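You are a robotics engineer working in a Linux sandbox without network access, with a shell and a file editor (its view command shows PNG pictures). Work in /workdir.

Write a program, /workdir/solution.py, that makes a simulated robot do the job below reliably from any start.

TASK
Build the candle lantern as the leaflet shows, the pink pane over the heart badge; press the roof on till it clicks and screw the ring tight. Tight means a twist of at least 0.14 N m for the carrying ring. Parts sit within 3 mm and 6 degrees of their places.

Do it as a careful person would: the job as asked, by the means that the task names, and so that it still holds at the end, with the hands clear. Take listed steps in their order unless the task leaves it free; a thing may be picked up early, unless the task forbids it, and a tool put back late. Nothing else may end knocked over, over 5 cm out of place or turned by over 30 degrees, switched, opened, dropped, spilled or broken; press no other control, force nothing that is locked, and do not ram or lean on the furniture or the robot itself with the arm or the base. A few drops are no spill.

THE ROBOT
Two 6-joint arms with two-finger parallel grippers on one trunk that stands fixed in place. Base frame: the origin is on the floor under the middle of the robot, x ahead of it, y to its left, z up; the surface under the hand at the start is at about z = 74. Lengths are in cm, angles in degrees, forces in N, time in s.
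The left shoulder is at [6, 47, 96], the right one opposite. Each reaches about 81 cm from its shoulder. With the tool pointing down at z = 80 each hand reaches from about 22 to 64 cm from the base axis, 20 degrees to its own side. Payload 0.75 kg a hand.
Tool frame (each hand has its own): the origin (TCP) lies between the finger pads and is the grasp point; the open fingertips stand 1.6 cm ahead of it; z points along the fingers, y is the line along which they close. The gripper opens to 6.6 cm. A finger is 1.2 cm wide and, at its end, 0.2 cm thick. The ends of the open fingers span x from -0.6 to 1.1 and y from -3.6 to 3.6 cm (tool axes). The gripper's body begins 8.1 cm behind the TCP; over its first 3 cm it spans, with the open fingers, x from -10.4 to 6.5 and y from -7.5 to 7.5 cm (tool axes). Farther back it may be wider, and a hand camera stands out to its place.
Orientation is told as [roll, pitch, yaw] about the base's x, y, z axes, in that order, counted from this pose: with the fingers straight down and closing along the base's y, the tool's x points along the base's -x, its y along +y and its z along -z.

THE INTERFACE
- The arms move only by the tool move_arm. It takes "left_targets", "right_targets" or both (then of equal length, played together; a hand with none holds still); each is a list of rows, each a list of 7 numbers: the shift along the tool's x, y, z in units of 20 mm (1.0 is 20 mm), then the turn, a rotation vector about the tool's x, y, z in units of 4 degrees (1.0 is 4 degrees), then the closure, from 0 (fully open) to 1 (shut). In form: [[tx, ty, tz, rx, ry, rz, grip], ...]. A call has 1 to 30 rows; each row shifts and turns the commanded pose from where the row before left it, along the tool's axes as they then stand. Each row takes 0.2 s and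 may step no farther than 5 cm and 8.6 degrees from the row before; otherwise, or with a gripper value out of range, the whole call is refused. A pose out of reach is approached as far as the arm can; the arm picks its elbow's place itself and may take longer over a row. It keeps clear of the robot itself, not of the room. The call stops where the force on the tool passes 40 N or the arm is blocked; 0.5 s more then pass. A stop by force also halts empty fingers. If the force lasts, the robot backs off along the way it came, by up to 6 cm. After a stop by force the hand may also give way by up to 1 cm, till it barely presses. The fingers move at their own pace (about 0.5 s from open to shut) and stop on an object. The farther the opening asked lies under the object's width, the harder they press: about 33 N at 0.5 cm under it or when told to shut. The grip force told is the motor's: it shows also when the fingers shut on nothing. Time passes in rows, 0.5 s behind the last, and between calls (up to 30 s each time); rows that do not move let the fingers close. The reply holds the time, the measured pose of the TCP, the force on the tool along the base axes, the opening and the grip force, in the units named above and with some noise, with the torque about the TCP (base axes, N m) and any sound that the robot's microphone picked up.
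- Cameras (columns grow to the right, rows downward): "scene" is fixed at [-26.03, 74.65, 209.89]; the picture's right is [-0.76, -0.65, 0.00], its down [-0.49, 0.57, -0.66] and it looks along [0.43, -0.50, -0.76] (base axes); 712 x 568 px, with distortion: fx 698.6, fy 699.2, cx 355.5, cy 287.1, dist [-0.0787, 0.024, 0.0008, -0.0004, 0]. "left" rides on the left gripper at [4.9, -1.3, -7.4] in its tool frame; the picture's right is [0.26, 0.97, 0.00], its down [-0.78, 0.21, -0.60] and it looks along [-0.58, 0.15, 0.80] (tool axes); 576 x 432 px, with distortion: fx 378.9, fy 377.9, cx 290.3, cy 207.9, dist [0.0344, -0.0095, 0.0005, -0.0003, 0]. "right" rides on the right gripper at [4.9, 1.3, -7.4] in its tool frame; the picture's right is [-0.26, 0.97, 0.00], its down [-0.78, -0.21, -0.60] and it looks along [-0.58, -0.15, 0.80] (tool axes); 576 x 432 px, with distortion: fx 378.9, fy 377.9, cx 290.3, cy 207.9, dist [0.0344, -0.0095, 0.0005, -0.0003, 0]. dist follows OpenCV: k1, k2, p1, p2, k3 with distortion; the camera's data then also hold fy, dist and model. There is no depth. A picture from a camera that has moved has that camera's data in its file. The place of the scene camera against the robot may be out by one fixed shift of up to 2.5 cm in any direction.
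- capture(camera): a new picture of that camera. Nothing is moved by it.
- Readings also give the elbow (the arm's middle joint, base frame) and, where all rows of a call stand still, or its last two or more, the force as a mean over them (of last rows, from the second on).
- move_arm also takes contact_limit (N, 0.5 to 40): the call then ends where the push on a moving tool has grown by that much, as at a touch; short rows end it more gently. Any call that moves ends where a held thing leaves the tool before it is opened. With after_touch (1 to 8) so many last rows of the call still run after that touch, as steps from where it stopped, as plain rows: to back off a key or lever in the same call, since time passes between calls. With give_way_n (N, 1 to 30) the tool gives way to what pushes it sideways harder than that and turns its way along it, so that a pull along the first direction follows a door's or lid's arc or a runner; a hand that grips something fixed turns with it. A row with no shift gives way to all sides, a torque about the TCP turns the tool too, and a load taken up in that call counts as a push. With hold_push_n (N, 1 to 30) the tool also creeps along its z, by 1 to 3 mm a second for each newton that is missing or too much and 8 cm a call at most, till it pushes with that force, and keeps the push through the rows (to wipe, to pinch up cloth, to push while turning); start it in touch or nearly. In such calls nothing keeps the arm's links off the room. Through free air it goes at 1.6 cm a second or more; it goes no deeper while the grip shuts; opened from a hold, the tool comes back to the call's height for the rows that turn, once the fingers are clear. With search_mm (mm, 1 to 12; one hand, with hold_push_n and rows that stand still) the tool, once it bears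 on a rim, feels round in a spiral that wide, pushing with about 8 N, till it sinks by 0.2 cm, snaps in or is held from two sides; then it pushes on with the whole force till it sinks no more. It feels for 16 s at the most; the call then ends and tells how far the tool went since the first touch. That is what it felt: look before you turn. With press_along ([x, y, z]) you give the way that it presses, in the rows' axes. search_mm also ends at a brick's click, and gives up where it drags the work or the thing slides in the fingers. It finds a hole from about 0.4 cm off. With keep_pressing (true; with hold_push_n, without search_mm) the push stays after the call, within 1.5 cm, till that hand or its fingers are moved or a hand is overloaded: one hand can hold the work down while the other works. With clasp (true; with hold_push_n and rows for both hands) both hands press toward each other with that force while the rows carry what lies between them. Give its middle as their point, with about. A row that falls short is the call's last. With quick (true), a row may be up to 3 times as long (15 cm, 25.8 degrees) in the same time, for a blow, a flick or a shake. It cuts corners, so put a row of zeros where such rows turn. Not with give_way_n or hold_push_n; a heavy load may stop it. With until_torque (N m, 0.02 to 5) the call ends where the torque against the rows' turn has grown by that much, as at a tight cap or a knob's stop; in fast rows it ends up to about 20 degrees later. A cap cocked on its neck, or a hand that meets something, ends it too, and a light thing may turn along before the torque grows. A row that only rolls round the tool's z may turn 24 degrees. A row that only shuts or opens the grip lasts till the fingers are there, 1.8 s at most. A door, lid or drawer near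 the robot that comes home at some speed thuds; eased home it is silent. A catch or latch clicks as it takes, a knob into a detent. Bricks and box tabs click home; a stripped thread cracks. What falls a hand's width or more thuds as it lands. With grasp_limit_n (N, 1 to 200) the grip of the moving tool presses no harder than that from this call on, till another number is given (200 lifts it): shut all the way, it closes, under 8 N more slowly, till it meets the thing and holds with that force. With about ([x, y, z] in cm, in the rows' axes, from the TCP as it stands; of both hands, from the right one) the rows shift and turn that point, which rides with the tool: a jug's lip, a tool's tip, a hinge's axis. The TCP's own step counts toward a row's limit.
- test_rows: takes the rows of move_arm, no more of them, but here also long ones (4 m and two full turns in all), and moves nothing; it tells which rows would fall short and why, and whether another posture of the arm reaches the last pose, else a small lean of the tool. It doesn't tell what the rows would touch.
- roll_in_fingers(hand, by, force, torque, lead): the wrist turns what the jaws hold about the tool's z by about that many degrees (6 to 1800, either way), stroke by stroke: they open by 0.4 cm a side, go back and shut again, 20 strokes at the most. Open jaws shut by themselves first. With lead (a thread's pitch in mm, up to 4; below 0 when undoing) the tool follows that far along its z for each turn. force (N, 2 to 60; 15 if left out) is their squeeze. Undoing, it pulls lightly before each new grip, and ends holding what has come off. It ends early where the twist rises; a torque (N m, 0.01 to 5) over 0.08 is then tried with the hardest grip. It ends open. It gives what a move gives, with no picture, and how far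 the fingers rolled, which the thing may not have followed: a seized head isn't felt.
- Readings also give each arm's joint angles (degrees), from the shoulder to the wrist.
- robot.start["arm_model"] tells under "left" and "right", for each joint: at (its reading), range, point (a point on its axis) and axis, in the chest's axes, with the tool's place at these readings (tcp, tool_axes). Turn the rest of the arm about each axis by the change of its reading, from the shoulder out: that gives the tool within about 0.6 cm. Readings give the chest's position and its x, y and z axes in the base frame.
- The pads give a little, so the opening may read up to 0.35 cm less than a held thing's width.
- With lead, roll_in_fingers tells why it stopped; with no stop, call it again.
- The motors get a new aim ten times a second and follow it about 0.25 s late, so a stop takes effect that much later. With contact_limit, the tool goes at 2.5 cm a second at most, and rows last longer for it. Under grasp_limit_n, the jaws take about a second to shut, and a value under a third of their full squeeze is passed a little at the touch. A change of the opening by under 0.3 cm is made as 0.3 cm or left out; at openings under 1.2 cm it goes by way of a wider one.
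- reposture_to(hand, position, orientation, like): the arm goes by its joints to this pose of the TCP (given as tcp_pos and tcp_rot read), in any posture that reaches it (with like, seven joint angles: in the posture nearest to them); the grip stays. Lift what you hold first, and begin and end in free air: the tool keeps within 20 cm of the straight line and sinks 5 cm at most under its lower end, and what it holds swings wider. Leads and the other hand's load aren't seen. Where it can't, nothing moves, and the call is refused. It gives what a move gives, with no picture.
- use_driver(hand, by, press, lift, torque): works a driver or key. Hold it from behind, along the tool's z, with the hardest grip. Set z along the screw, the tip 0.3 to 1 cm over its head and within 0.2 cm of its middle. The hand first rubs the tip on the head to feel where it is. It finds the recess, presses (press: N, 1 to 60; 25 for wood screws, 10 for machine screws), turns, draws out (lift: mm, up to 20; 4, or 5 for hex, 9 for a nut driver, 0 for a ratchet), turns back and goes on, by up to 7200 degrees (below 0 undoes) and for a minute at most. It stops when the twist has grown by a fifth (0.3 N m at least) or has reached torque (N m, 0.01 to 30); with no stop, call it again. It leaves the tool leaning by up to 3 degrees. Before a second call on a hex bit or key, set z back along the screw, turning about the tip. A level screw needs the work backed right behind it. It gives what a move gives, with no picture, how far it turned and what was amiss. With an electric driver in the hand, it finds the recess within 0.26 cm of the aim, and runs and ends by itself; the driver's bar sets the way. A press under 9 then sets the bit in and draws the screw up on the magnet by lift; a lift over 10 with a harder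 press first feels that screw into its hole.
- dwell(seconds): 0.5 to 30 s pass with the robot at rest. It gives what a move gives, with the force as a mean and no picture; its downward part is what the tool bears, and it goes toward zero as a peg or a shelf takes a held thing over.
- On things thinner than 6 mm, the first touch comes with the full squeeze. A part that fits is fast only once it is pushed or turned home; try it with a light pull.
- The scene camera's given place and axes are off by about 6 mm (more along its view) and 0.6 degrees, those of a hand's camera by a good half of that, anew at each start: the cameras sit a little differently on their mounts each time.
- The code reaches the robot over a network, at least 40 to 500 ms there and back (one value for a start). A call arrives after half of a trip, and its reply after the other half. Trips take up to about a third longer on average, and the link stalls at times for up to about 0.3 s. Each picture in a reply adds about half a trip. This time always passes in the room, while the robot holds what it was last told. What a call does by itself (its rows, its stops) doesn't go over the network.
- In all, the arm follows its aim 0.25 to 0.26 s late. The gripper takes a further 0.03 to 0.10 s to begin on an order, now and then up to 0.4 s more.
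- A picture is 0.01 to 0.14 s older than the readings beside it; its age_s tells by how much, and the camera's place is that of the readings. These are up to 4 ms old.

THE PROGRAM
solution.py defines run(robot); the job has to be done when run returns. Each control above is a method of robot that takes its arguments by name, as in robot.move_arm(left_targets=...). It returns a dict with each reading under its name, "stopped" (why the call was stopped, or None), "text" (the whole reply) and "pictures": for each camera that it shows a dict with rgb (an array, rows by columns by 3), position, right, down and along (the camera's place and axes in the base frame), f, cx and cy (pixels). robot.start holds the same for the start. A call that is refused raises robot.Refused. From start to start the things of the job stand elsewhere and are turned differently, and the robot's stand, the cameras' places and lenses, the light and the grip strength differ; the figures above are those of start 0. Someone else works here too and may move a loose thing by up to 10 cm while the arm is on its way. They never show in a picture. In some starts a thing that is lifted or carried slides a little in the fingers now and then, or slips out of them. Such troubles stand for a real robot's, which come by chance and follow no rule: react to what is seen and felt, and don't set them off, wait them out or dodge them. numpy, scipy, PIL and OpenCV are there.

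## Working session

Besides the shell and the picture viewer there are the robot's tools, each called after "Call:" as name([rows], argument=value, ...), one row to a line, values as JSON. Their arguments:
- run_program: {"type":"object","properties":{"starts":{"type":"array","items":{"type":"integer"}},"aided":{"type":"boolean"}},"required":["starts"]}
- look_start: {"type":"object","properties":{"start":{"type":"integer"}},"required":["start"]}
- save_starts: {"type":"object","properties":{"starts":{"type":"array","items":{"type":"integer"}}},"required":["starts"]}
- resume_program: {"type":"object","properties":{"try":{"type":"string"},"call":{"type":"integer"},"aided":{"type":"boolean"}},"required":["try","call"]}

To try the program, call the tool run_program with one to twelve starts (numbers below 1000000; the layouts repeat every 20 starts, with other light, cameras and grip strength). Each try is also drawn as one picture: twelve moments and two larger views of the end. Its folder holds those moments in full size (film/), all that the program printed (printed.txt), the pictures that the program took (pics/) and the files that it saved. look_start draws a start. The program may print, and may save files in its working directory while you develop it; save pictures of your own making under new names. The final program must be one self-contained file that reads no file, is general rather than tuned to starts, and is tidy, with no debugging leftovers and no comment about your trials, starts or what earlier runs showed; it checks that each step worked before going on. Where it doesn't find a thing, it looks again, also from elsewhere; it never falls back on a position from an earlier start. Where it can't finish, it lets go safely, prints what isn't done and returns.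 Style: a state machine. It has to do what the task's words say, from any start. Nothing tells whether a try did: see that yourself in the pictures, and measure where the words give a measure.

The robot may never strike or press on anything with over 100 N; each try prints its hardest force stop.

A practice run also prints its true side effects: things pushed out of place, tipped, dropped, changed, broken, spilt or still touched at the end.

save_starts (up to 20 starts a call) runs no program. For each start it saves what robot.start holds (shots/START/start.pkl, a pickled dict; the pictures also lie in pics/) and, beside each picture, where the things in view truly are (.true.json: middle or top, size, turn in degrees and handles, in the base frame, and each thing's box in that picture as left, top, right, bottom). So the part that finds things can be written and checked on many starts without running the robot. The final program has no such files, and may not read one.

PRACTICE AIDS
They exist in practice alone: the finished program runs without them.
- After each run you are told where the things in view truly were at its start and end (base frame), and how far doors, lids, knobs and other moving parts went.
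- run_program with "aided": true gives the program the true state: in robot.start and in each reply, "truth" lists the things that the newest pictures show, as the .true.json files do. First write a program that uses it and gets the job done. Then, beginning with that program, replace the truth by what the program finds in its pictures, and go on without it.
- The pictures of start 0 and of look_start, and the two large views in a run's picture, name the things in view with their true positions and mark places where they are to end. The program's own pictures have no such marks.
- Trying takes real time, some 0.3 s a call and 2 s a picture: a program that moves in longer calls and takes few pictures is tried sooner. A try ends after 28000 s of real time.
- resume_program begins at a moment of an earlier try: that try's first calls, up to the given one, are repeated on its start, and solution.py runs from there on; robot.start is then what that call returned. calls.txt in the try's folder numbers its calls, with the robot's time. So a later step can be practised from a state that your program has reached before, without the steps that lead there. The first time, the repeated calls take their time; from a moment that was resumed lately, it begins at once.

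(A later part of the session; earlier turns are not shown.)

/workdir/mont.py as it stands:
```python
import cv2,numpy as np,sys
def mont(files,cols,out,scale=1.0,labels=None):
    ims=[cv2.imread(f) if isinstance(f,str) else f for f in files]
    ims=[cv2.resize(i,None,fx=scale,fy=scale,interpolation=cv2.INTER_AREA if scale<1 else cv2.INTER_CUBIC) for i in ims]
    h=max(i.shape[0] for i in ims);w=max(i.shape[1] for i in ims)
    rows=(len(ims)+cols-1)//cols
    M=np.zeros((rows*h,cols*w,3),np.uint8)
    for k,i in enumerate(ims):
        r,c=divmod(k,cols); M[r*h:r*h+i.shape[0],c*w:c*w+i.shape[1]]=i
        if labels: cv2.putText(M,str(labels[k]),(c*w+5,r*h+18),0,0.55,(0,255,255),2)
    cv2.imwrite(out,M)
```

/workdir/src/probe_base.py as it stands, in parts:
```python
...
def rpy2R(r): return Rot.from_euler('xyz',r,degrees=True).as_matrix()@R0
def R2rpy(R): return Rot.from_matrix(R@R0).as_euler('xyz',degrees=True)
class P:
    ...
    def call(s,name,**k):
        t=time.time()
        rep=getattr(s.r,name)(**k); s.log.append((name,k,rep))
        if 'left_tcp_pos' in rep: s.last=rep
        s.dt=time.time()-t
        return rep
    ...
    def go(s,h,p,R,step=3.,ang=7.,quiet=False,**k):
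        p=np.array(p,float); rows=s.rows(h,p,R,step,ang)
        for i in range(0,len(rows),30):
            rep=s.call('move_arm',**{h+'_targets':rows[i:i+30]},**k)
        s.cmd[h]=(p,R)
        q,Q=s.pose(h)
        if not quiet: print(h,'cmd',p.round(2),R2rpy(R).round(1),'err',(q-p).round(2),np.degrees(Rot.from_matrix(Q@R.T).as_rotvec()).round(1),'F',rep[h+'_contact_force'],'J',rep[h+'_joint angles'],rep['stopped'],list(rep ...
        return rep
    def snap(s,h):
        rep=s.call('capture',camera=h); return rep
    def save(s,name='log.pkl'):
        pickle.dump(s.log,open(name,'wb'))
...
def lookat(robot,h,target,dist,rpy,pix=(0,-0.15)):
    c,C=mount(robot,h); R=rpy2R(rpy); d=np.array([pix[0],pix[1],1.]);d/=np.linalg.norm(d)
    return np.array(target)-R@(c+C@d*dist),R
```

View /workdir/v/a.png

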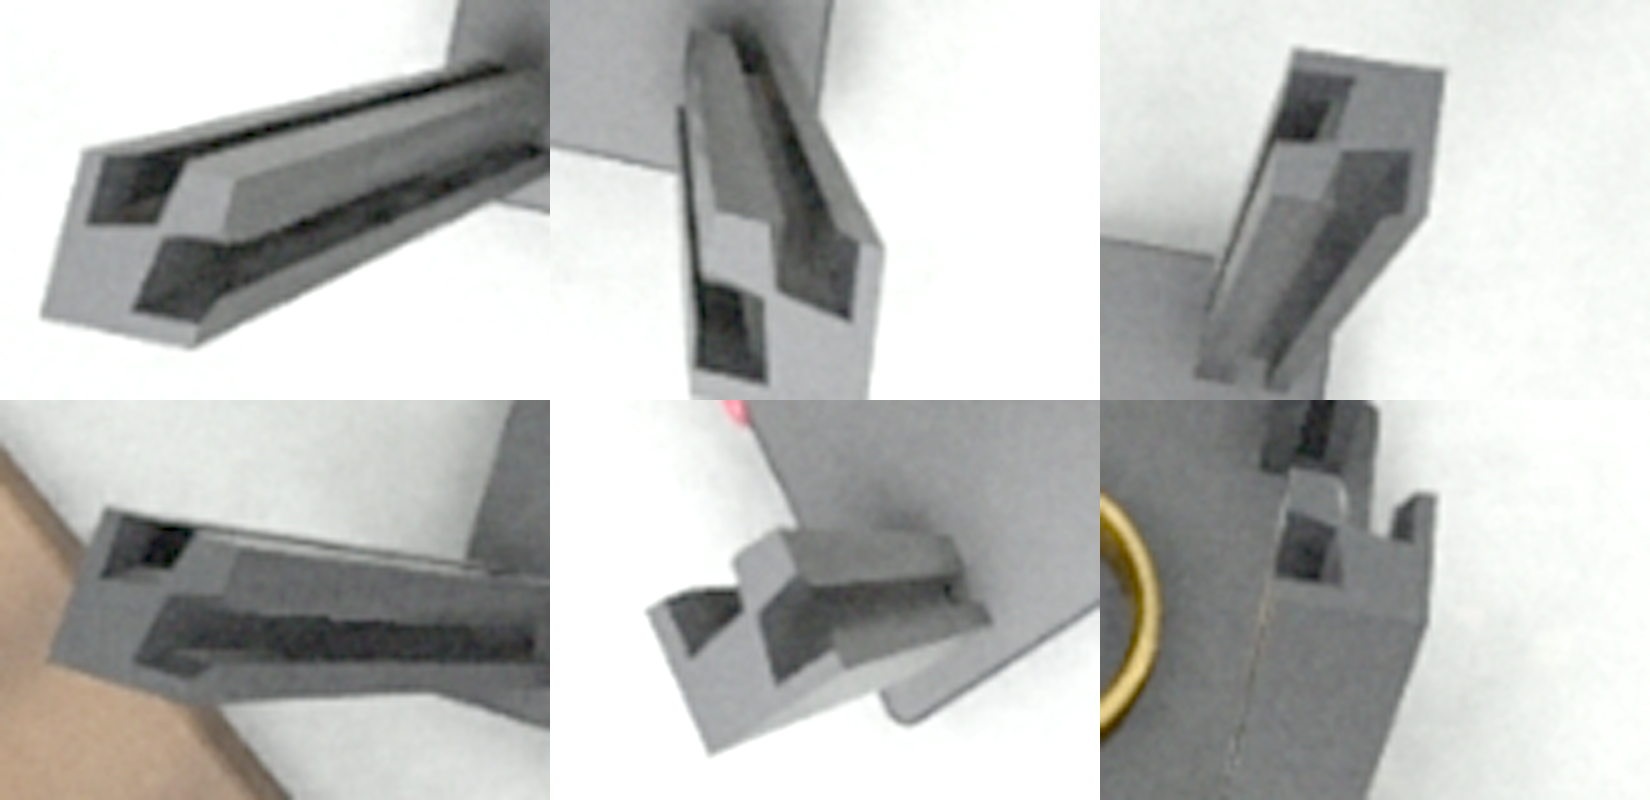

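```bash
cd /workdir
cat > src/a_geom.py <<'E'
import time

import cv2
import numpy as np
from scipy.spatial import ConvexHull
from scipy.spatial.transform import Rotation

# ----------------------------------------------------------------------------------------------
# Poses (4 x 4 matrices; centimetres, and degrees at the interfaces)
# ----------------------------------------------------------------------------------------------
X, Y, Z = np.eye(3)
TOOL_DOWN = np.diag([-1.0, 1.0, -1.0])


def unit(v):
    v = np.asarray(v, float)
    return v / np.maximum(np.linalg.norm(v, axis=-1, keepdims=True), 1e-12)


def norm(v):
    return float(np.linalg.norm(v))


def wrap(angle, period=360.0):
    return (angle + period / 2) % period - period / 2


def rot(vector):
    """Rotation matrix of a rotation vector in radians."""
    return cv2.Rodrigues(np.asarray(vector, float))[0]


def rotvec(matrix):
    return Rotation.from_matrix(matrix[:3, :3]).as_rotvec()


def pose(rotation=None, position=(0.0, 0.0, 0.0)):
    out = np.eye(4)
    if rotation is not None:
        out[:3, :3] = rotation
    out[:3, 3] = position
    return out


def shift(x=0.0, y=0.0, z=0.0):
    return pose(None, (x, y, z))


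def turn(axis, degrees):
    return pose(rot(np.asarray(axis, float) * np.radians(degrees)))


def inv(t):
    return pose(t[:3, :3].T, -t[:3, :3].T @ t[:3, 3])


def apply(t, points):
    return np.asarray(points, float) @ t[:3, :3].T + t[:3, 3]


def upright(x, y, z, yaw=0.0):
    return shift(x, y, z) @ turn(Z, yaw)


def yaw_of(t):
    return float(np.degrees(np.arctan2(t[1, 0] - t[0, 1], t[0, 0] + t[1, 1])))


def angle_between(a, b):
    return float(np.degrees(np.arccos(np.clip(unit(a) @ unit(b), -1.0, 1.0))))


def tilt_of(t):
    return angle_between(t[:3, 2], Z)


def swing(a, b):
    """The smallest rotation that takes direction a to direction b."""
    return rot(unit(np.cross(a, b)) * np.radians(angle_between(a, b)))


def frame_from(z, y, position=(0.0, 0.0, 0.0)):
    z = unit(z)
    x = unit(np.cross(y, z))
    return pose(np.column_stack([x, np.cross(z, x), z]), position)


def gap(a, b):
    """Distance and angle between two poses."""
    return norm(a[:3, 3] - b[:3, 3]), float(np.degrees(norm(rotvec(inv(a) @ b))))


def blend(a, b, share):
    return pose(a[:3, :3] @ rot(share * rotvec(inv(a) @ b)), a[:3, 3] + share * (b[:3, 3] - a[:3, 3]))


def nudge(t, step):
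    """Pose t moved by a small shift and turn, both in the parent's axes, about its own origin."""
    return pose(rot(step[3:6]) @ t[:3, :3], t[:3, 3] + step[:3])


def offset(a, b):
    """The nudge that takes pose a to pose b."""
    return np.concatenate([b[:3, 3] - a[:3, 3], rotvec(b[:3, :3] @ a[:3, :3].T)])

E
cat > dev.py <<'E'
import sys,pickle,json,glob,os
exec(open('/workdir/src/a_geom.py').read())
from mont import mont
np.set_printoptions(precision=2,suppress=True,linewidth=170)
class Pic:
    def __init__(s,d):
        s.rgb=d['rgb'].astype(np.float32); s.raw=d['rgb']
        s.K=np.array([[d['f'],0,d['cx']],[0,d.get('fy',d['f']),d['cy']],[0,0,1]]); s.dist=np.array(d.get('dist',np.zeros(5)),float)
        s.T=pose(Rotation.from_matrix(np.array([d['right'],d['down'],d['along']]).T).as_matrix(),d['position'])
    def project(s,P):
        x=P[...,0]/P[...,2];y=P[...,1]/P[...,2];k1,k2,p1,p2,k3=s.dist;r=x*x+y*y;g=1+r*(k1+r*(k2+r*k3))
        return np.stack([s.K[0,0]*(x*g+2*p1*x*y+p2*(r+2*x*x))+s.K[0,2],s.K[1,1]*(y*g+p1*(r+2*y*y)+2*p2*x*y)+s.K[1,2]],-1)
    def rays(s,uv):
        u=cv2.undistortPoints(np.array(uv,float).reshape(-1,1,2),s.K,s.dist).reshape(-1,2)
        return unit(np.c_[u,np.ones(len(u))])
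def truth(s):
    out={}
    for c in('scene','left','right'):
        for t in json.load(open(f'/workdir/shots/{s}/pics/000_{c}.true.json'))['things']: out[t['name']]=t
    return out
def start(s): return pickle.load(open(f'/workdir/shots/{s}/start.pkl','rb'))
E
cat > t2.py <<'E'
from dev import *
ims=[]
for s in range(20):
    p=Pic(start(s)['pictures']['scene'])
    xs=np.arange(85,5,-0.3);ys=np.arange(60,-65,-0.3)
    G=np.stack(np.broadcast_arrays(xs[:,None],ys[None,:],74.),-1)
    P=apply(inv(p.T),G);uv=p.project(P).astype(np.float32)
    uv[(np.abs(P[...,0]/P[...,2])>0.7)|(np.abs(P[...,1]/P[...,2])>0.7)]=-1
    im=cv2.remap(p.raw[...,::-1],uv[...,0],uv[...,1],1)
    for x in(20,30): cv2.line(im,(0,int((85-x)/.3)),(500,int((85-x)/.3)),(0,0,255),1)
    cv2.line(im,(200,0),(200,300),(0,0,255),1)
    for y in (47,-47): cv2.circle(im,(int((60-y)/.3),int(79/.3)),int(56/.3),(255,255,0),1)
    ims.append(im)
mont(ims,4,'v/a.png',labels=range(20))
E
python3 t2.py
```

```text
(no output)
```

View /workdir/v/a.png

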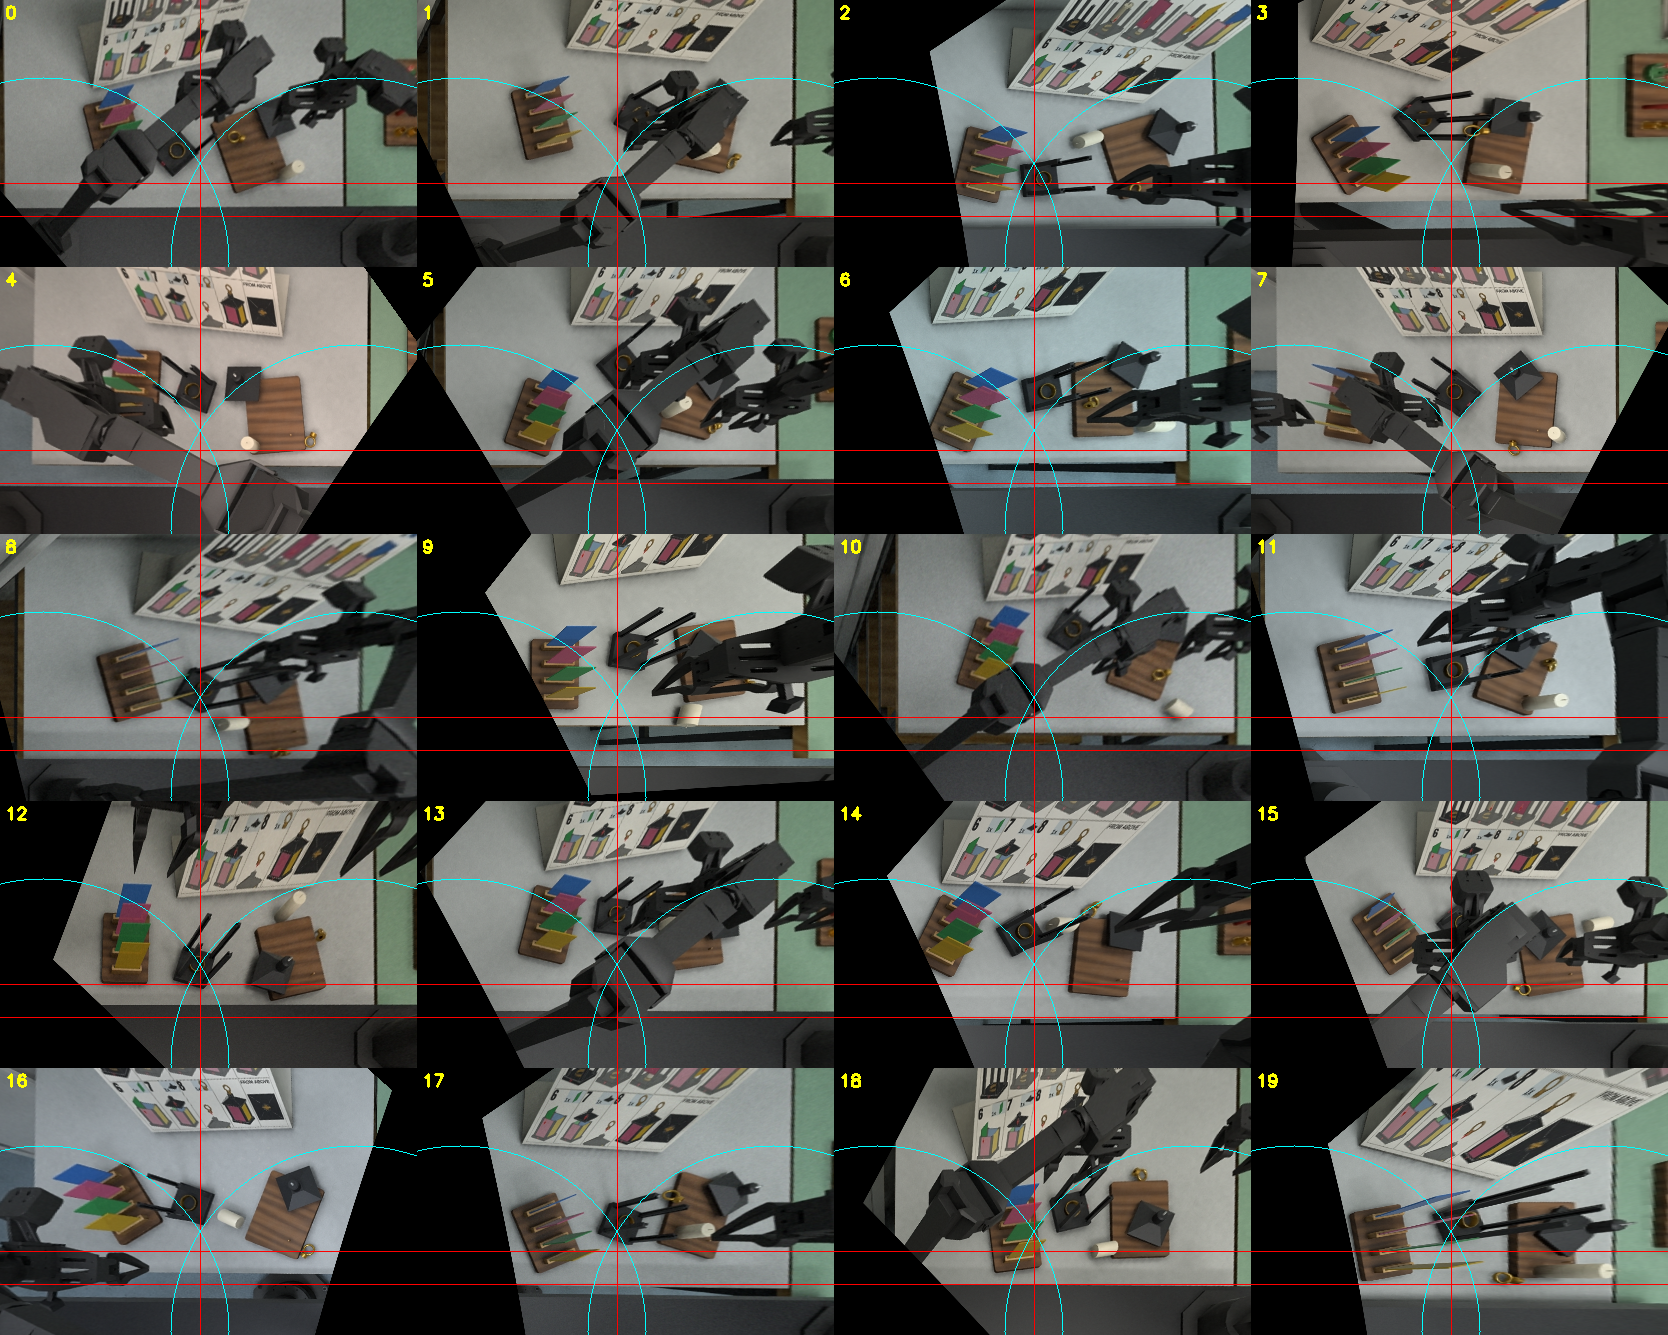

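```bash
cd /workdir; cat > fitdev.py <<'E'
from dev import *
class Solid:
    def __init__(s,v):
        s.v=np.array(v,float); h=ConvexHull(s.v)
        eq,idx=np.unique(h.equations.round(5)+0.0,axis=0,return_inverse=True); idx=idx.ravel(); s.eq=eq
        E=[]
        for i,(tri,nb) in enumerate(zip(h.simplices,h.neighbors)):
            for k in range(3):
                j=nb[k]
                if j>i and idx[i]!=idx[j]: E.append((tri[(k+1)%3],tri[(k+2)%3],idx[i],idx[j]))
        s.E=np.array(E)
    def hits(s,eye,P,eps=0.01):
        a=s.eq[:,:3]@eye+s.eq[:,3]+eps; b=(P-eye)@s.eq[:,:3].T
        with np.errstate(divide='ignore',invalid='ignore'): t=-a/b
        lo=np.where(b<0,t,-np.inf).max(1); hi=np.where(b>0,t,np.inf).min(1)
        return np.maximum(lo,0),hi
def box(x0,x1,y0,y1,z0,z1): return [(x,y,z) for x in(x0,x1) for y in(y0,y1) for z in(z0,z1)]
def lathe(prof,n=40):
    a=np.arange(n)*2*np.pi/n
    return [(r*np.cos(t),r*np.sin(t),z) for r,z in prof for t in a]
def samples(solids,eye,step=0.25,crease=False):
    """returns index arrays (solid, v0, v1, frac), outward dir, flag whether against background"""
    out=[]
    for k,s in enumerate(solids):
        f=s.eq[:,:3]@eye+s.eq[:,3]>0
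        sil=f[s.E[:,2]]!=f[s.E[:,3]]
        cr=f[s.E[:,2]]&f[s.E[:,3]]&((s.eq[s.E[:,2],:3]*s.eq[s.E[:,3],:3]).sum(1)<0.9) if crease else sil&False
        c=s.v.mean(0)
        for e,isc in zip(s.E[sil|cr],cr[sil|cr]):
            a,b=s.v[e[0]],s.v[e[1]]; n=max(1,int(round(norm(b-a)/step)))
            o=unit(np.cross(b-a,a-eye)); o*=np.sign(o@(a-c))
            for t in (np.arange(n)+.5)/n: out.append((k,e[0],e[1],t,*(a+t*(b-a)),*o,isc))
    A=np.array(out); P=A[:,4:7]; O=A[:,7:10]
    vis=np.ones(len(A),bool); bg=vis.copy()
    for s in solids:
        lo,hi=s.hits(eye,P); vis&=~((lo<hi)&(lo<1))
        for d in (0.05,0.2):
            lo,hi=s.hits(eye,P+O*d); bg&=~(lo<hi)
    return A[vis],bg[vis]
def bil(img,uv):
    return cv2.remap(img,uv[...,0].astype(np.float32),uv[...,1].astype(np.float32),cv2.INTER_CUBIC,borderMode=cv2.BORDER_REPLICATE)
def show(p,P,s=2,g=0.6,col=None,im=None):
    if im is None:
        im=cv2.resize(p.raw[...,::-1],None,fx=s,fy=s,interpolation=cv2.INTER_CUBIC); im=np.clip((im/255.)**g*255*1.1,0,255).astype(np.uint8)
    for i,u in enumerate(p.project(P)):
        if np.abs(u).max()<3000: cv2.circle(im,tuple(np.round(((u+.5)*s-.5)*16).astype(int).tolist()),10,(0,0,255) if col is None else col[i] if isinstance(col,list) else col,-1,cv2.LINE_AA,4)
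    return im
E
cat > t3.py <<'E'
from fitdev import *
from scipy.optimize import least_squares
log=pickle.load(open('runs/002_start0/log.pkl','rb'))
pics=[Pic(r['pictures']['left']) for n,k,r in log if n=='capture' and 'left' in r['pictures']][1:8]
F=upright(36.9,5.3,74,-138)
def verts(d):
    hb,zb,po,pi,H,ro,zr=d
    V=[box(-hb,hb,-hb,hb,0,zb)]
    for sx in(1,-1):
        for sy in(1,-1): V.append(box(sx*pi,sx*po,sy*pi,sy*po,zb,H))
    V.append(lathe([(ro,zb),(ro,zr)]))
    return [np.array(v) for v in V]
d=np.array([5,1.3,4.6,3.2,11.8,2.25,2.3])
Ts=[]
for p in pics:
    r,g,b=p.rgb.transpose(2,0,1)
    m=((r>b*1.8+15)&(g>b*1.4+8)).astype(np.uint8)
    T=inv(p.T)@F; c=p.project(apply(T,[0,0,2.3]))
    dark=cv2.blur((p.rgb.max(2)<80).astype(np.float32),(15,15))>0.5
    ys,xs=np.nonzero(m&dark); k=np.hypot(xs-c[0],ys-c[1])<70
    cc=np.array([(xs[k].min()+xs[k].max())/2,(ys[k].min()+ys[k].max())/2])
    (cx,cy),_,_=cv2.fitEllipse(np.c_[xs[k],ys[k]].astype(np.float32))
    T=pose(swing(apply(T,[0,0,2.3]),p.rays([cx,cy])[0]))@T; Ts.append(T)
def match(p,T,d,rng):
    S=[Solid(v) for v in verts(d)]; A,bg=samples(S,inv(T)[:3,3])
    keep=bg|(A[:,0]==5); A=A[keep]
    P=apply(T,A[:,4:7]); u=p.project(P); n=unit(p.project(apply(T,A[:,4:7]+A[:,7:10]*.01))-u)
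    o=np.arange(-rng-1,rng+1.01,.25)
    ring=A[:,0]==5
    pr=bil(p.rgb,u[:,None]+n[:,None]*o[None,:,None])
    f=np.where(ring[:,None],-(pr[...,0]-pr[...,2])*.5-pr[...,0]*.5,pr.max(2))
    g=f[:,4:]-f[:,:-4]; oo=o[2:-2]
    ok_in=np.where(ring[:,None],True,f[:,:-4]<110)
    g=g*ok_in
    j=np.argmax(g*np.exp(-.5*(oo/rng)**2),1); gm=g[np.arange(len(g)),j]
    ok=(gm>12)&(j>0)&(j<len(oo)-1)&(u[:,0]>3)&(u[:,0]<572)&(u[:,1]>3)&(u[:,1]<428)
    return A[ok],(u+n*oo[j][:,None])[ok],n[ok]
def pts(A,V): return np.array([V[int(a[0])][int(a[1])]*(1-a[3])+V[int(a[0])][int(a[2])]*a[3] for a in A])
for it,rng in enumerate((14,10,8,6,4,3,3,2,2)):
    M=[match(p,T,d,rng) for p,T in zip(pics,Ts)]
    free=it>=2
    def res(x):
        dd=d+x[:7]*free*np.array([0,1,1,1,1,1,1]); V=verts(dd); r=[]
        for i,(p,T,(A,u,n)) in enumerate(zip(pics,Ts,M)):
            r.append(((p.project(apply(nudge(T,x[7+6*i:13+6*i]),pts(A,V)))-u)*n).sum(1))
        return np.concatenate(r+[x[:7]*.1])
    o=least_squares(res,np.zeros(7+6*len(pics)),loss='cauchy',f_scale=rng/6,max_nfev=8)
    d=d+o.x[:7]*free*np.array([0,1,1,1,1,1,1]); Ts=[nudge(T,o.x[7+6*i:13+6*i]) for i,T in enumerate(Ts)]
    print(rng,d.round(3),np.median(np.abs(o.fun)))
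ims=[]
for p,T in zip(pics,Ts):
    C=F@inv(T); e=offset(p.T,C); print(e[:3],np.degrees(e[3:]))
    A,bg=samples([Solid(v) for v in verts(d)],inv(T)[:3,3],crease=True)
    ims.append(show(p,apply(T,A[:,4:7]),s=2)[:600,250:1000][::-1,::-1])
mont([ims[i] for i in (1,3,4,5)],2,'v/a.png')
pickle.dump((Ts,d),open('fit0.pkl','wb'))
E
time python3 t3.py
```

```text
14 [ 5.    1.3   4.6   3.2  11.8   2.25  2.3 ] 2.2011762752426427
10 [ 5.    1.3   4.6   3.2  11.8   2.25  2.3 ] 1.512585214956601
8 [ 5.    1.38  4.58  3.36 11.81  2.25  2.32] 0.4717647397025266
6 [ 5.    1.43  4.54  3.35 11.66  2.23  2.38] 0.18515331484704983
4 [ 5.    1.29  4.51  3.32 11.56  2.23  2.3 ] 0.13626568595428845
3 [ 5.    1.29  4.51  3.32 11.56  2.23  2.28] 0.08976540238520114
3 [ 5.    1.29  4.51  3.32 11.56  2.23  2.28] 0.03384583037817391
2 [ 5.    1.28  4.51  3.32 11.55  2.23  2.27] 0.02671701185404666
2 [ 5.    1.28  4.51  3.32 11.55  2.23  2.27] 0.016295548820673016
[-0.63 -0.18 -1.29] [ 1.24 -4.72 -4.68]
[-1.07 -0.4  -1.72] [ 1.32 -4.57 -3.07]
[-0.64 -0.52 -1.43] [ 1.05 -4.27 -2.87]
[-1.3  -0.47 -1.37] [ 1.33 -4.61 -4.22]
[-1.65 -0.65 -1.85] [ 2.07 -4.92 -3.78]
[-1.2  -0.4  -0.97] [ 1.1  -4.09 -4.16]
[ 0.34 -0.89 -0.87] [ 1.51 -4.98 -5.29]
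real	0m20.419s
user	0m24.876s
sys	0m0.184s
```

View /workdir/v/a.png

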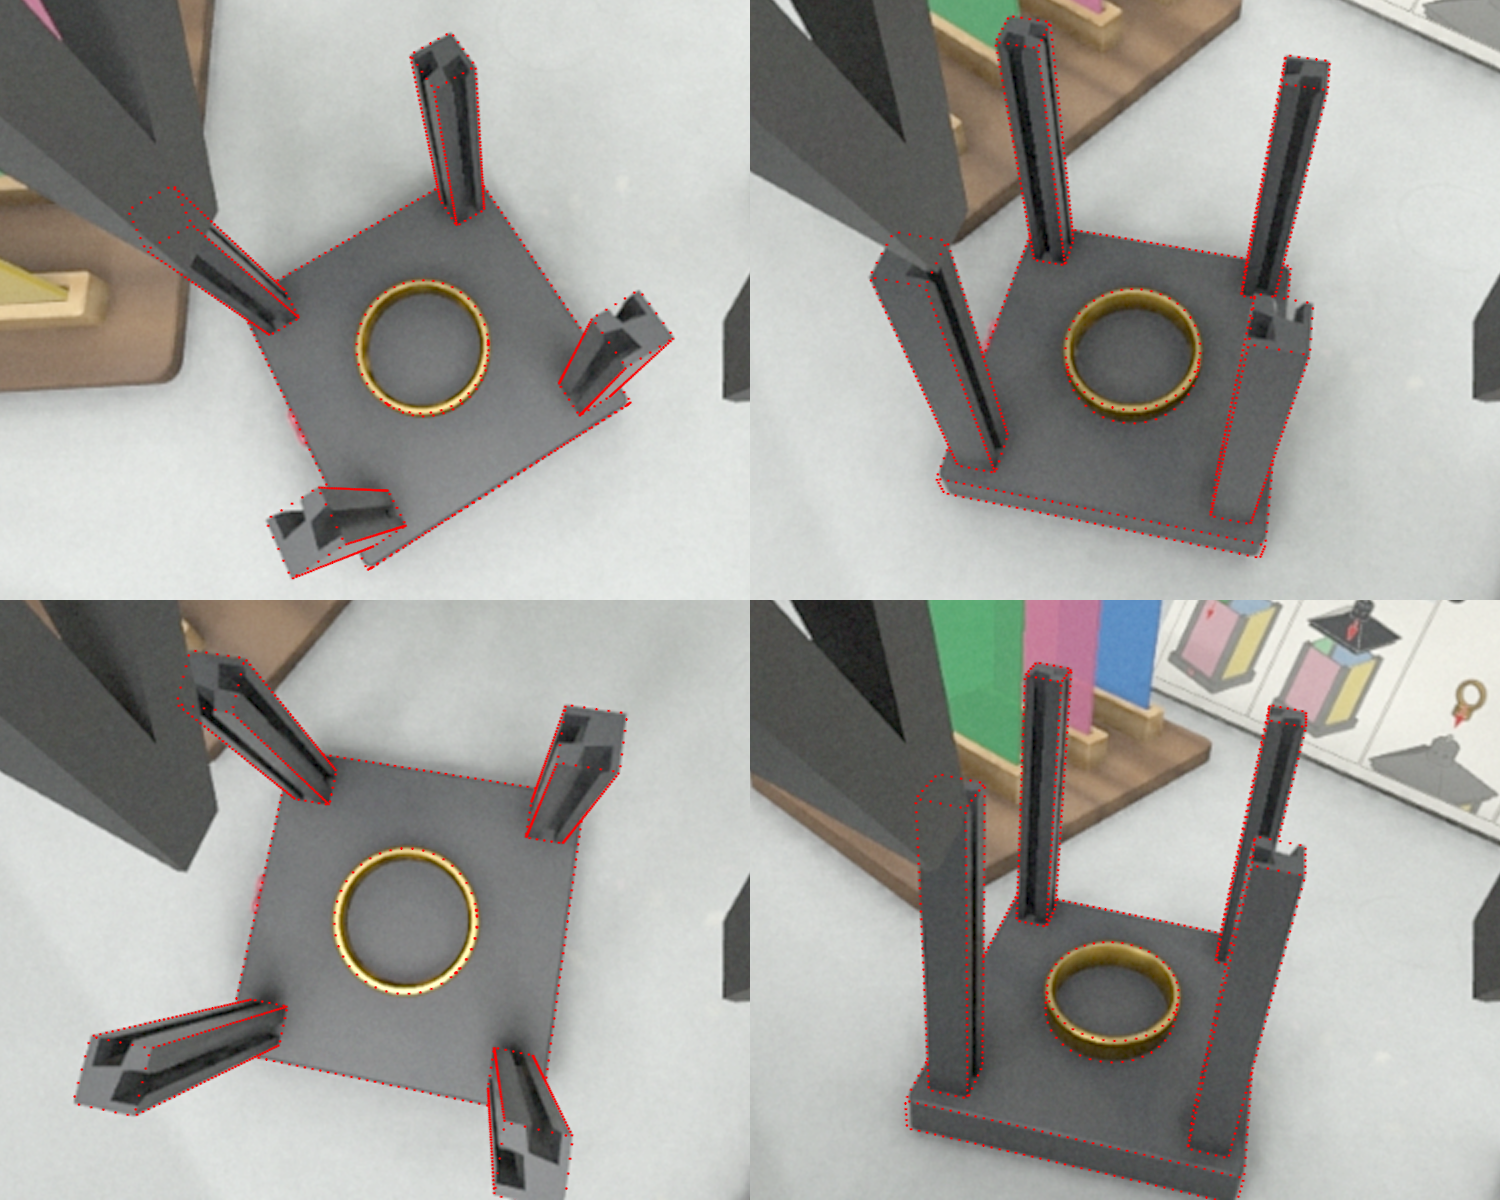

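```bash
cd /workdir; cat > t4.py <<'E'
from fitdev import *
log=pickle.load(open('runs/002_start0/log.pkl','rb'))
pics=[Pic(r['pictures']['left']) for n,k,r in log if n=='capture' and 'left' in r['pictures']][1:8]
Ts,d=pickle.load(open('fit0.pkl','rb'))
ims=[]
g=np.arange(3.0,4.8,0.005)
for i,sx,sy in((4,-1,-1),(4,1,-1),(4,1,1),(4,-1,1),(2,1,1),(2,-1,-1),(1,1,-1),(1,-1,1),(2,1,-1),(2,-1,1)):
    p=pics[i];T=Ts[i]
    G=np.stack(np.broadcast_arrays(sx*g[None,:],sy*g[:,None],d[4]),-1)
    im=bil(p.rgb,p.project(apply(T,G)))[...,::-1]; im=np.clip(im*2.6,0,255).astype(np.uint8).copy()
    for k in range(0,360,20):
        cv2.line(im,(k,0),(k,14 if k%100 else 360),(0,0,255),1);cv2.line(im,(0,k),(14 if k%100 else 360,k),(0,0,255),1)
    ims.append(im)
    print(i,inv(T)[:3,3])
mont(ims,5,'v/a.png')
E
python3 t4.py
```

```text
4 [ 0.43  2.41 26.06]
4 [ 0.43  2.41 26.06]
4 [ 0.43  2.41 26.06]
4 [ 0.43  2.41 26.06]
2 [ 3.43 -2.37 26.25]
2 [ 3.43 -2.37 26.25]
1 [ 5.3  -0.2  27.85]
1 [ 5.3  -0.2  27.85]
2 [ 3.43 -2.37 26.25]
2 [ 3.43 -2.37 26.25]
```

View /workdir/v/a.png

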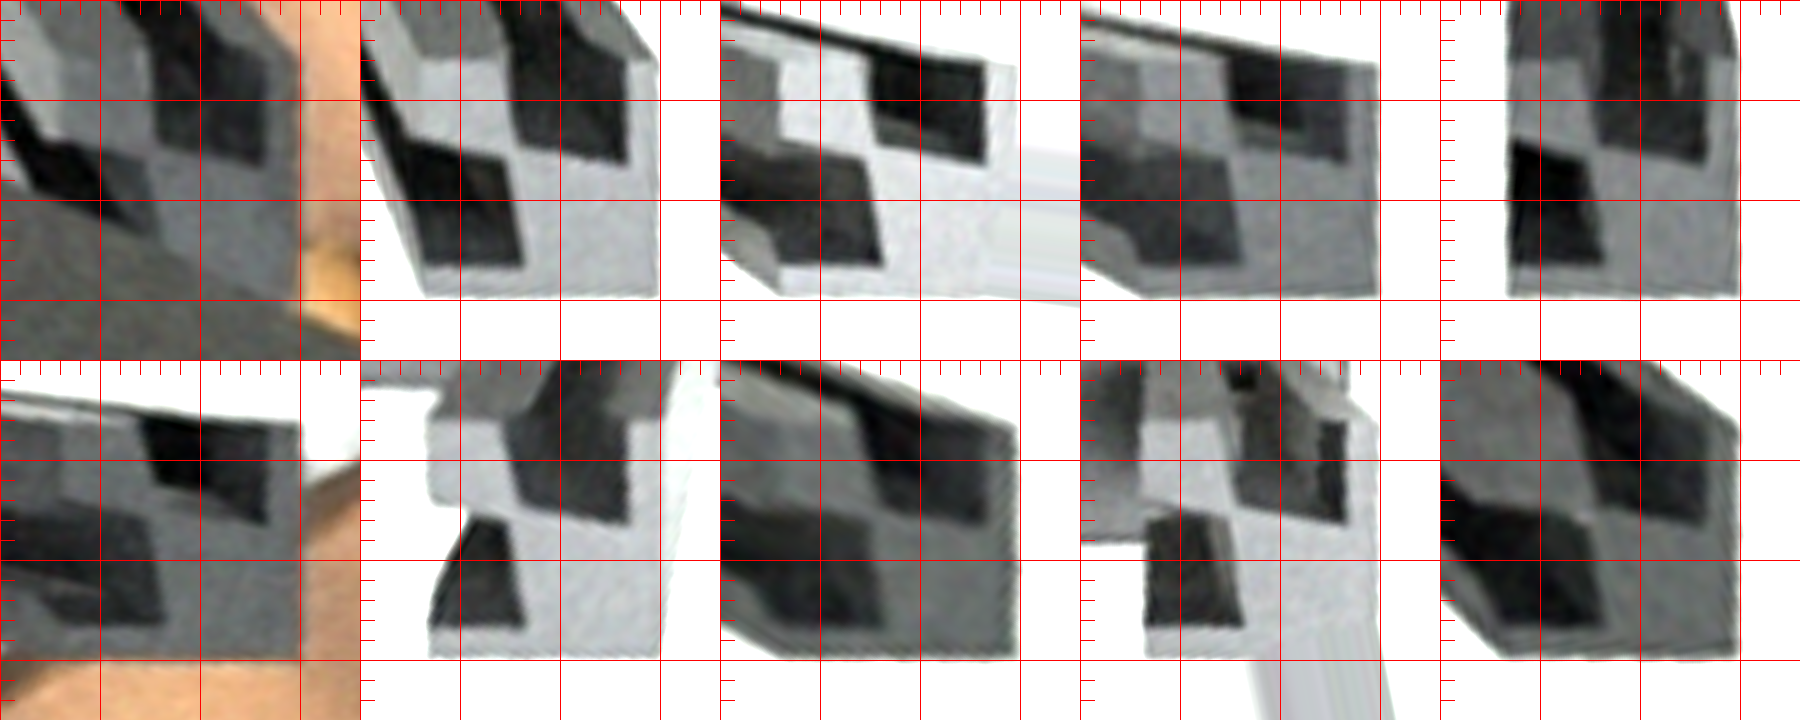

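```bash
cd /workdir; cat > t5.py <<'E'
from dev import *
np.set_printoptions(precision=3,suppress=True,linewidth=170)
log=pickle.load(open('runs/002_start0/log.pkl','rb'))
st=log[0][2]
def fk(m,q):
    T=np.eye(4)
    for i in range(7):
        if i==2: continue
        p=np.array(m['point'][i]); T=T@pose(None,p)@turn(unit(m['axis'][i]),q[i]-m['at'][i])@pose(None,-p)
    return shift(0,0,96)@T@pose(np.array(m['tool_axes']).T,m['tcp'])
def rd(r,h): return pose(Rotation.from_euler('xyz',r[h+'_tcp_rot'],degrees=True).as_matrix()@TOOL_DOWN,r[h+'_tcp_pos'])
for n,k,r in log[::2]:
    if n=='move_arm':
        for h in('left','right'):
          if h+'_targets' in k:
            e=offset(fk(st['arm_model'][h],r[h+'_joint angles']),rd(r,h)); print(h,e[:3],np.degrees(e[3:]))
for s in (0,1,2):
  st=start(s)
  for h in('left','right'):
    m=st['arm_model'][h]
    T=np.eye(4)
    print(s,h,'zero pose',fk(m,np.zeros(7))[:3].round(3).tolist())
    for i in range(7):
        if i==2: continue
        p=np.array(m['point'][i]); 
        if s==0: print('   ',i,apply(T,p),T[:3,:3]@unit(m['axis'][i]))
        T=T@pose(None,p)@turn(unit(m['axis'][i]),-m['at'][i])@pose(None,-p)
for s in range(0,20,2):
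  st=start(s)
  for h in('left','right'):
    p=Pic(st['pictures'][h]); C=inv(rd(st,h))@p.T
    print(s,h,C[:3,3],C[:3,2],C[:3,0],p.K[0,0],p.K[:2,2],p.dist[:2],p.raw.shape[:2])
E
python3 t5.py
```

```text
left [-0.043 -0.032  0.013] [-0.023  0.031 -0.021]
left [-0.001 -0.014 -0.054] [-0.009  0.034  0.045]
left [-0.046 -0.039  0.004] [-0.058 -0.034 -0.022]
left [ 0.006 -0.     0.043] [0.019 0.017 0.06 ]
left [-0.002 -0.016 -0.001] [-0.013  0.035 -0.02 ]
left [-0.027 -0.03   0.   ] [-0.013 -0.014  0.02 ]
left [-0.002  0.004 -0.017] [ 0.011  0.005 -0.091]
left [0.014 0.044 0.009] [-0.003  0.087 -0.034]
left [-0.038 -0.047 -0.049] [-0.039  0.    -0.034]
left [-0.009 -0.005 -0.009] [-0.023 -0.014 -0.047]
0 left zero pose [[1.0, 0.001, -0.001, 11.936], [-0.001, 1.0, -0.0, 46.999], [0.001, 0.0, 1.0, 175.964]]
    0 [ 6.  47.  -4.8] [ 0.  0. -1.]
    1 [ 6. 47.  0.] [-0.  1.  0.]
    3 [11.958 47.002 29.996] [-0.  1. -0.]
    4 [11.955 46.998 49.997] [ 0.  0. -1.]
    5 [11.953 47.002 59.99 ] [-0.  1.  0.]
    6 [11.949 46.994 70.463] [ 0.  0. -1.]
0 right zero pose [[1.0, -0.001, -0.001, 11.939], [0.001, 1.0, 0.0, -46.999], [0.001, 0.0, 1.0, 175.978]]
    0 [  6.   -47.    -4.81] [0. 0. 1.]
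    1 [  6. -47.   0.] [0. 1. 0.]
    3 [ 11.953 -47.005  29.997] [0. 1. 0.]
    4 [ 11.953 -47.     49.997] [-0.  0.  1.]
    5 [ 11.943 -46.998  60.003] [-0.  1. -0.]
    6 [ 11.95  -46.997  70.485] [-0.  0.  1.]
1 left zero pose [[1.0, 0.001, -0.001, 11.946], [-0.001, 1.0, 0.0, 47.004], [0.001, 0.0, 1.0, 175.968]]
1 right zero pose [[1.0, -0.001, -0.001, 11.943], [0.001, 1.0, -0.0, -47.001], [0.001, 0.0, 1.0, 175.973]]
2 left zero pose [[1.0, 0.001, -0.001, 11.954], [-0.001, 1.0, -0.0, 46.998], [0.001, 0.0, 1.0, 175.983]]
2 right zero pose [[1.0, -0.001, -0.001, 11.936], [0.001, 1.0, -0.0, -47.005], [0.001, 0.0, 1.0, 175.972]]
0 left [ 4.898 -1.261 -7.363] [-0.576  0.153  0.803] [0.257 0.966 0.   ] 378.9 [290.3 207.9] [ 0.034 -0.009] (432, 576)
0 right [ 4.944  1.431 -7.295] [-0.576 -0.153  0.803] [-0.256  0.967  0.001] 378.9 [290.3 207.9] [ 0.034 -0.009] (432, 576)
2 left [ 4.805 -1.31  -7.354] [-0.578  0.152  0.802] [0.255 0.967 0.   ] 378.9 [290.3 207.9] [ 0.034 -0.009] (432, 576)
2 right [ 4.749  1.224 -7.306] [-0.577 -0.154  0.802] [-0.257  0.966 -0.   ] 378.9 [290.3 207.9] [ 0.034 -0.009] (432, 576)
4 left [ 4.866 -1.24  -7.36 ] [-0.577  0.152  0.803] [0.256 0.967 0.001] 378.9 [290.3 207.9] [ 0.034 -0.009] (432, 576)
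4 right [ 4.921  1.407 -7.327] [-0.576 -0.154  0.803] [-0.256  0.967  0.002] 378.9 [290.3 207.9] [ 0.034 -0.009] (432, 576)
6 left [ 4.815 -1.271 -7.353] [-0.576  0.154  0.803] [ 0.256  0.967 -0.001] 378.9 [290.3 207.9] [ 0.034 -0.009] (432, 576)
6 right [ 4.73   1.325 -7.327] [-0.576 -0.153  0.803] [-0.256  0.967  0.   ] 378.9 [290.3 207.9] [ 0.034 -0.009] (432, 576)
8 left [ 4.881 -1.354 -7.344] [-0.577  0.152  0.802] [ 0.255  0.967 -0.   ] 378.9 [290.3 207.9] [ 0.034 -0.009] (432, 576)
8 right [ 4.945  1.231 -7.322] [-0.577 -0.154  0.802] [-0.258  0.966 -0.   ] 378.9 [290.3 207.9] [ 0.034 -0.009] (432, 576)
10 left [ 4.822 -1.255 -7.375] [-0.576  0.152  0.803] [0.256 0.967 0.001] 378.9 [290.3 207.9] [ 0.034 -0.009] (432, 576)
10 right [ 4.725  1.319 -7.316] [-0.577 -0.154  0.802] [-0.256  0.967  0.001] 378.9 [290.3 207.9] [ 0.034 -0.009] (432, 576)
12 left [ 4.749 -1.218 -7.232] [-0.576  0.153  0.803] [0.257 0.966 0.   ] 378.9 [290.3 207.9] [ 0.034 -0.009] (432, 576)
12 right [ 4.781  1.436 -7.339] [-0.577 -0.152  0.802] [-0.254  0.967  0.001] 378.9 [290.3 207.9] [ 0.034 -0.009] (432, 576)
14 left [ 4.89  -1.326 -7.342] [-0.576  0.153  0.803] [ 0.256  0.967 -0.   ] 378.9 [290.3 207.9] [ 0.034 -0.009] (432, 576)
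14 right [ 4.995  1.258 -7.314] [-0.576 -0.153  0.803] [-0.255  0.967  0.001] 378.9 [290.3 207.9] [ 0.034 -0.009] (432, 576)
16 left [ 4.857 -1.343 -7.343] [-0.577  0.153  0.802] [0.257 0.966 0.001] 378.9 [290.3 207.9] [ 0.034 -0.009] (432, 576)
16 right [ 4.868  1.147 -7.3  ] [-0.577 -0.154  0.802] [-0.256  0.967  0.001] 378.9 [290.3 207.9] [ 0.034 -0.009] (432, 576)
18 left [ 4.948 -1.313 -7.381] [-0.577  0.153  0.803] [0.257 0.966 0.001] 378.9 [290.3 207.9] [ 0.034 -0.009] (432, 576)
18 right [ 4.972  1.261 -7.317] [-0.576 -0.153  0.803] [-0.254  0.967  0.001] 378.9 [290.3 207.9] [ 0.034 -0.009] (432, 576)
```

```bash
cd /workdir; cat src/probe_base.py > solution.py; cat >> solution.py <<'E'
def reach(h,p,R):
    w=p-20*R[:,2]; return np.linalg.norm(w-np.array([6,47 if h=='left' else -47,96]))
def run(robot):
    s=P(robot); T={t['name']:t for t in robot.start['truth']}
    fr=np.array(T['lantern frame']['centre']); rng=np.random.default_rng(int(fr[0]*10))
    park={'left':[28,35,108],'right':[28,-35,108]}
    for h in park: s.go(h,park[h],rpy2R([0,0,0]),quiet=True)
    for h,sg in(('left',1),('right',-1)):
        n=0; yaws=np.r_[np.linspace(0,110,5),np.linspace(90,-200,10)]*sg
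        for yw in yaws:
            for k in range(300):
                R=Rot.from_euler('z',yw,degrees=True).as_matrix()@rpy2R([rng.uniform(-15,15),rng.uniform(-10,35),0])
                p,R=lookat(robot,h,fr,rng.uniform(24,30),R2rpy(R))
                if reach(h,p,R)<59.5 and p[2]>92 and p[0]>22: break
            else: continue
            s.go(h,p,R,step=4,ang=8,quiet=True); s.snap(h)
        s.go(h,[30,sg*15,105],rpy2R([0,0,-90*sg]),quiet=True)
        s.go(h,[30,sg*15,105],rpy2R([0,0,0]),quiet=True)
        s.go(h,park[h],rpy2R([0,0,0]),quiet=True)
    if fr[1]<0:
      for h,sg in(('left',1),('right',-1)):
        s.go(h,[50,sg*36,112],rpy2R([0,-45,0]),quiet=True)
        for g in (0,0.2,0.4,0.6,0.8,1.0):
            s.grip[h]=g; r=s.call('move_arm',**{h+'_targets':[[0,0,0,0,0,0,g]]*2}); print(h,g,r[h+'_opening'],r[h+'_finger_force'],r['time_s']); s.snap(h)
        s.grip[h]=0; s.go(h,park[h],rpy2R([0,0,0]),quiet=True)
      s.go('left',[32,8,100],rpy2R([0,0,0]))
      s.go('right',[36,-25,100],rpy2R([0,0,0]))
      s.go('right',[36,-20,100],rpy2R([0,-50,90]))
      for y in (0,-45,-90,-135):
        s.go('left',[32,8,100],rpy2R([0,0,y])); s.snap('right')
      s.go('left',[32,8,100],rpy2R([0,0,-60]))
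    else:
      p0=np.array([33,5,97.]);R=rpy2R([0,0,0])
      s.go('left',p0,R)
      for ax in range(3):
        for d in [.15]*7+[-.15]*10+[.3]:
            p0=p0+np.eye(3)[ax]*d; s.go('left',p0,R)
    s.save()
E
```

```text
(no output)
```

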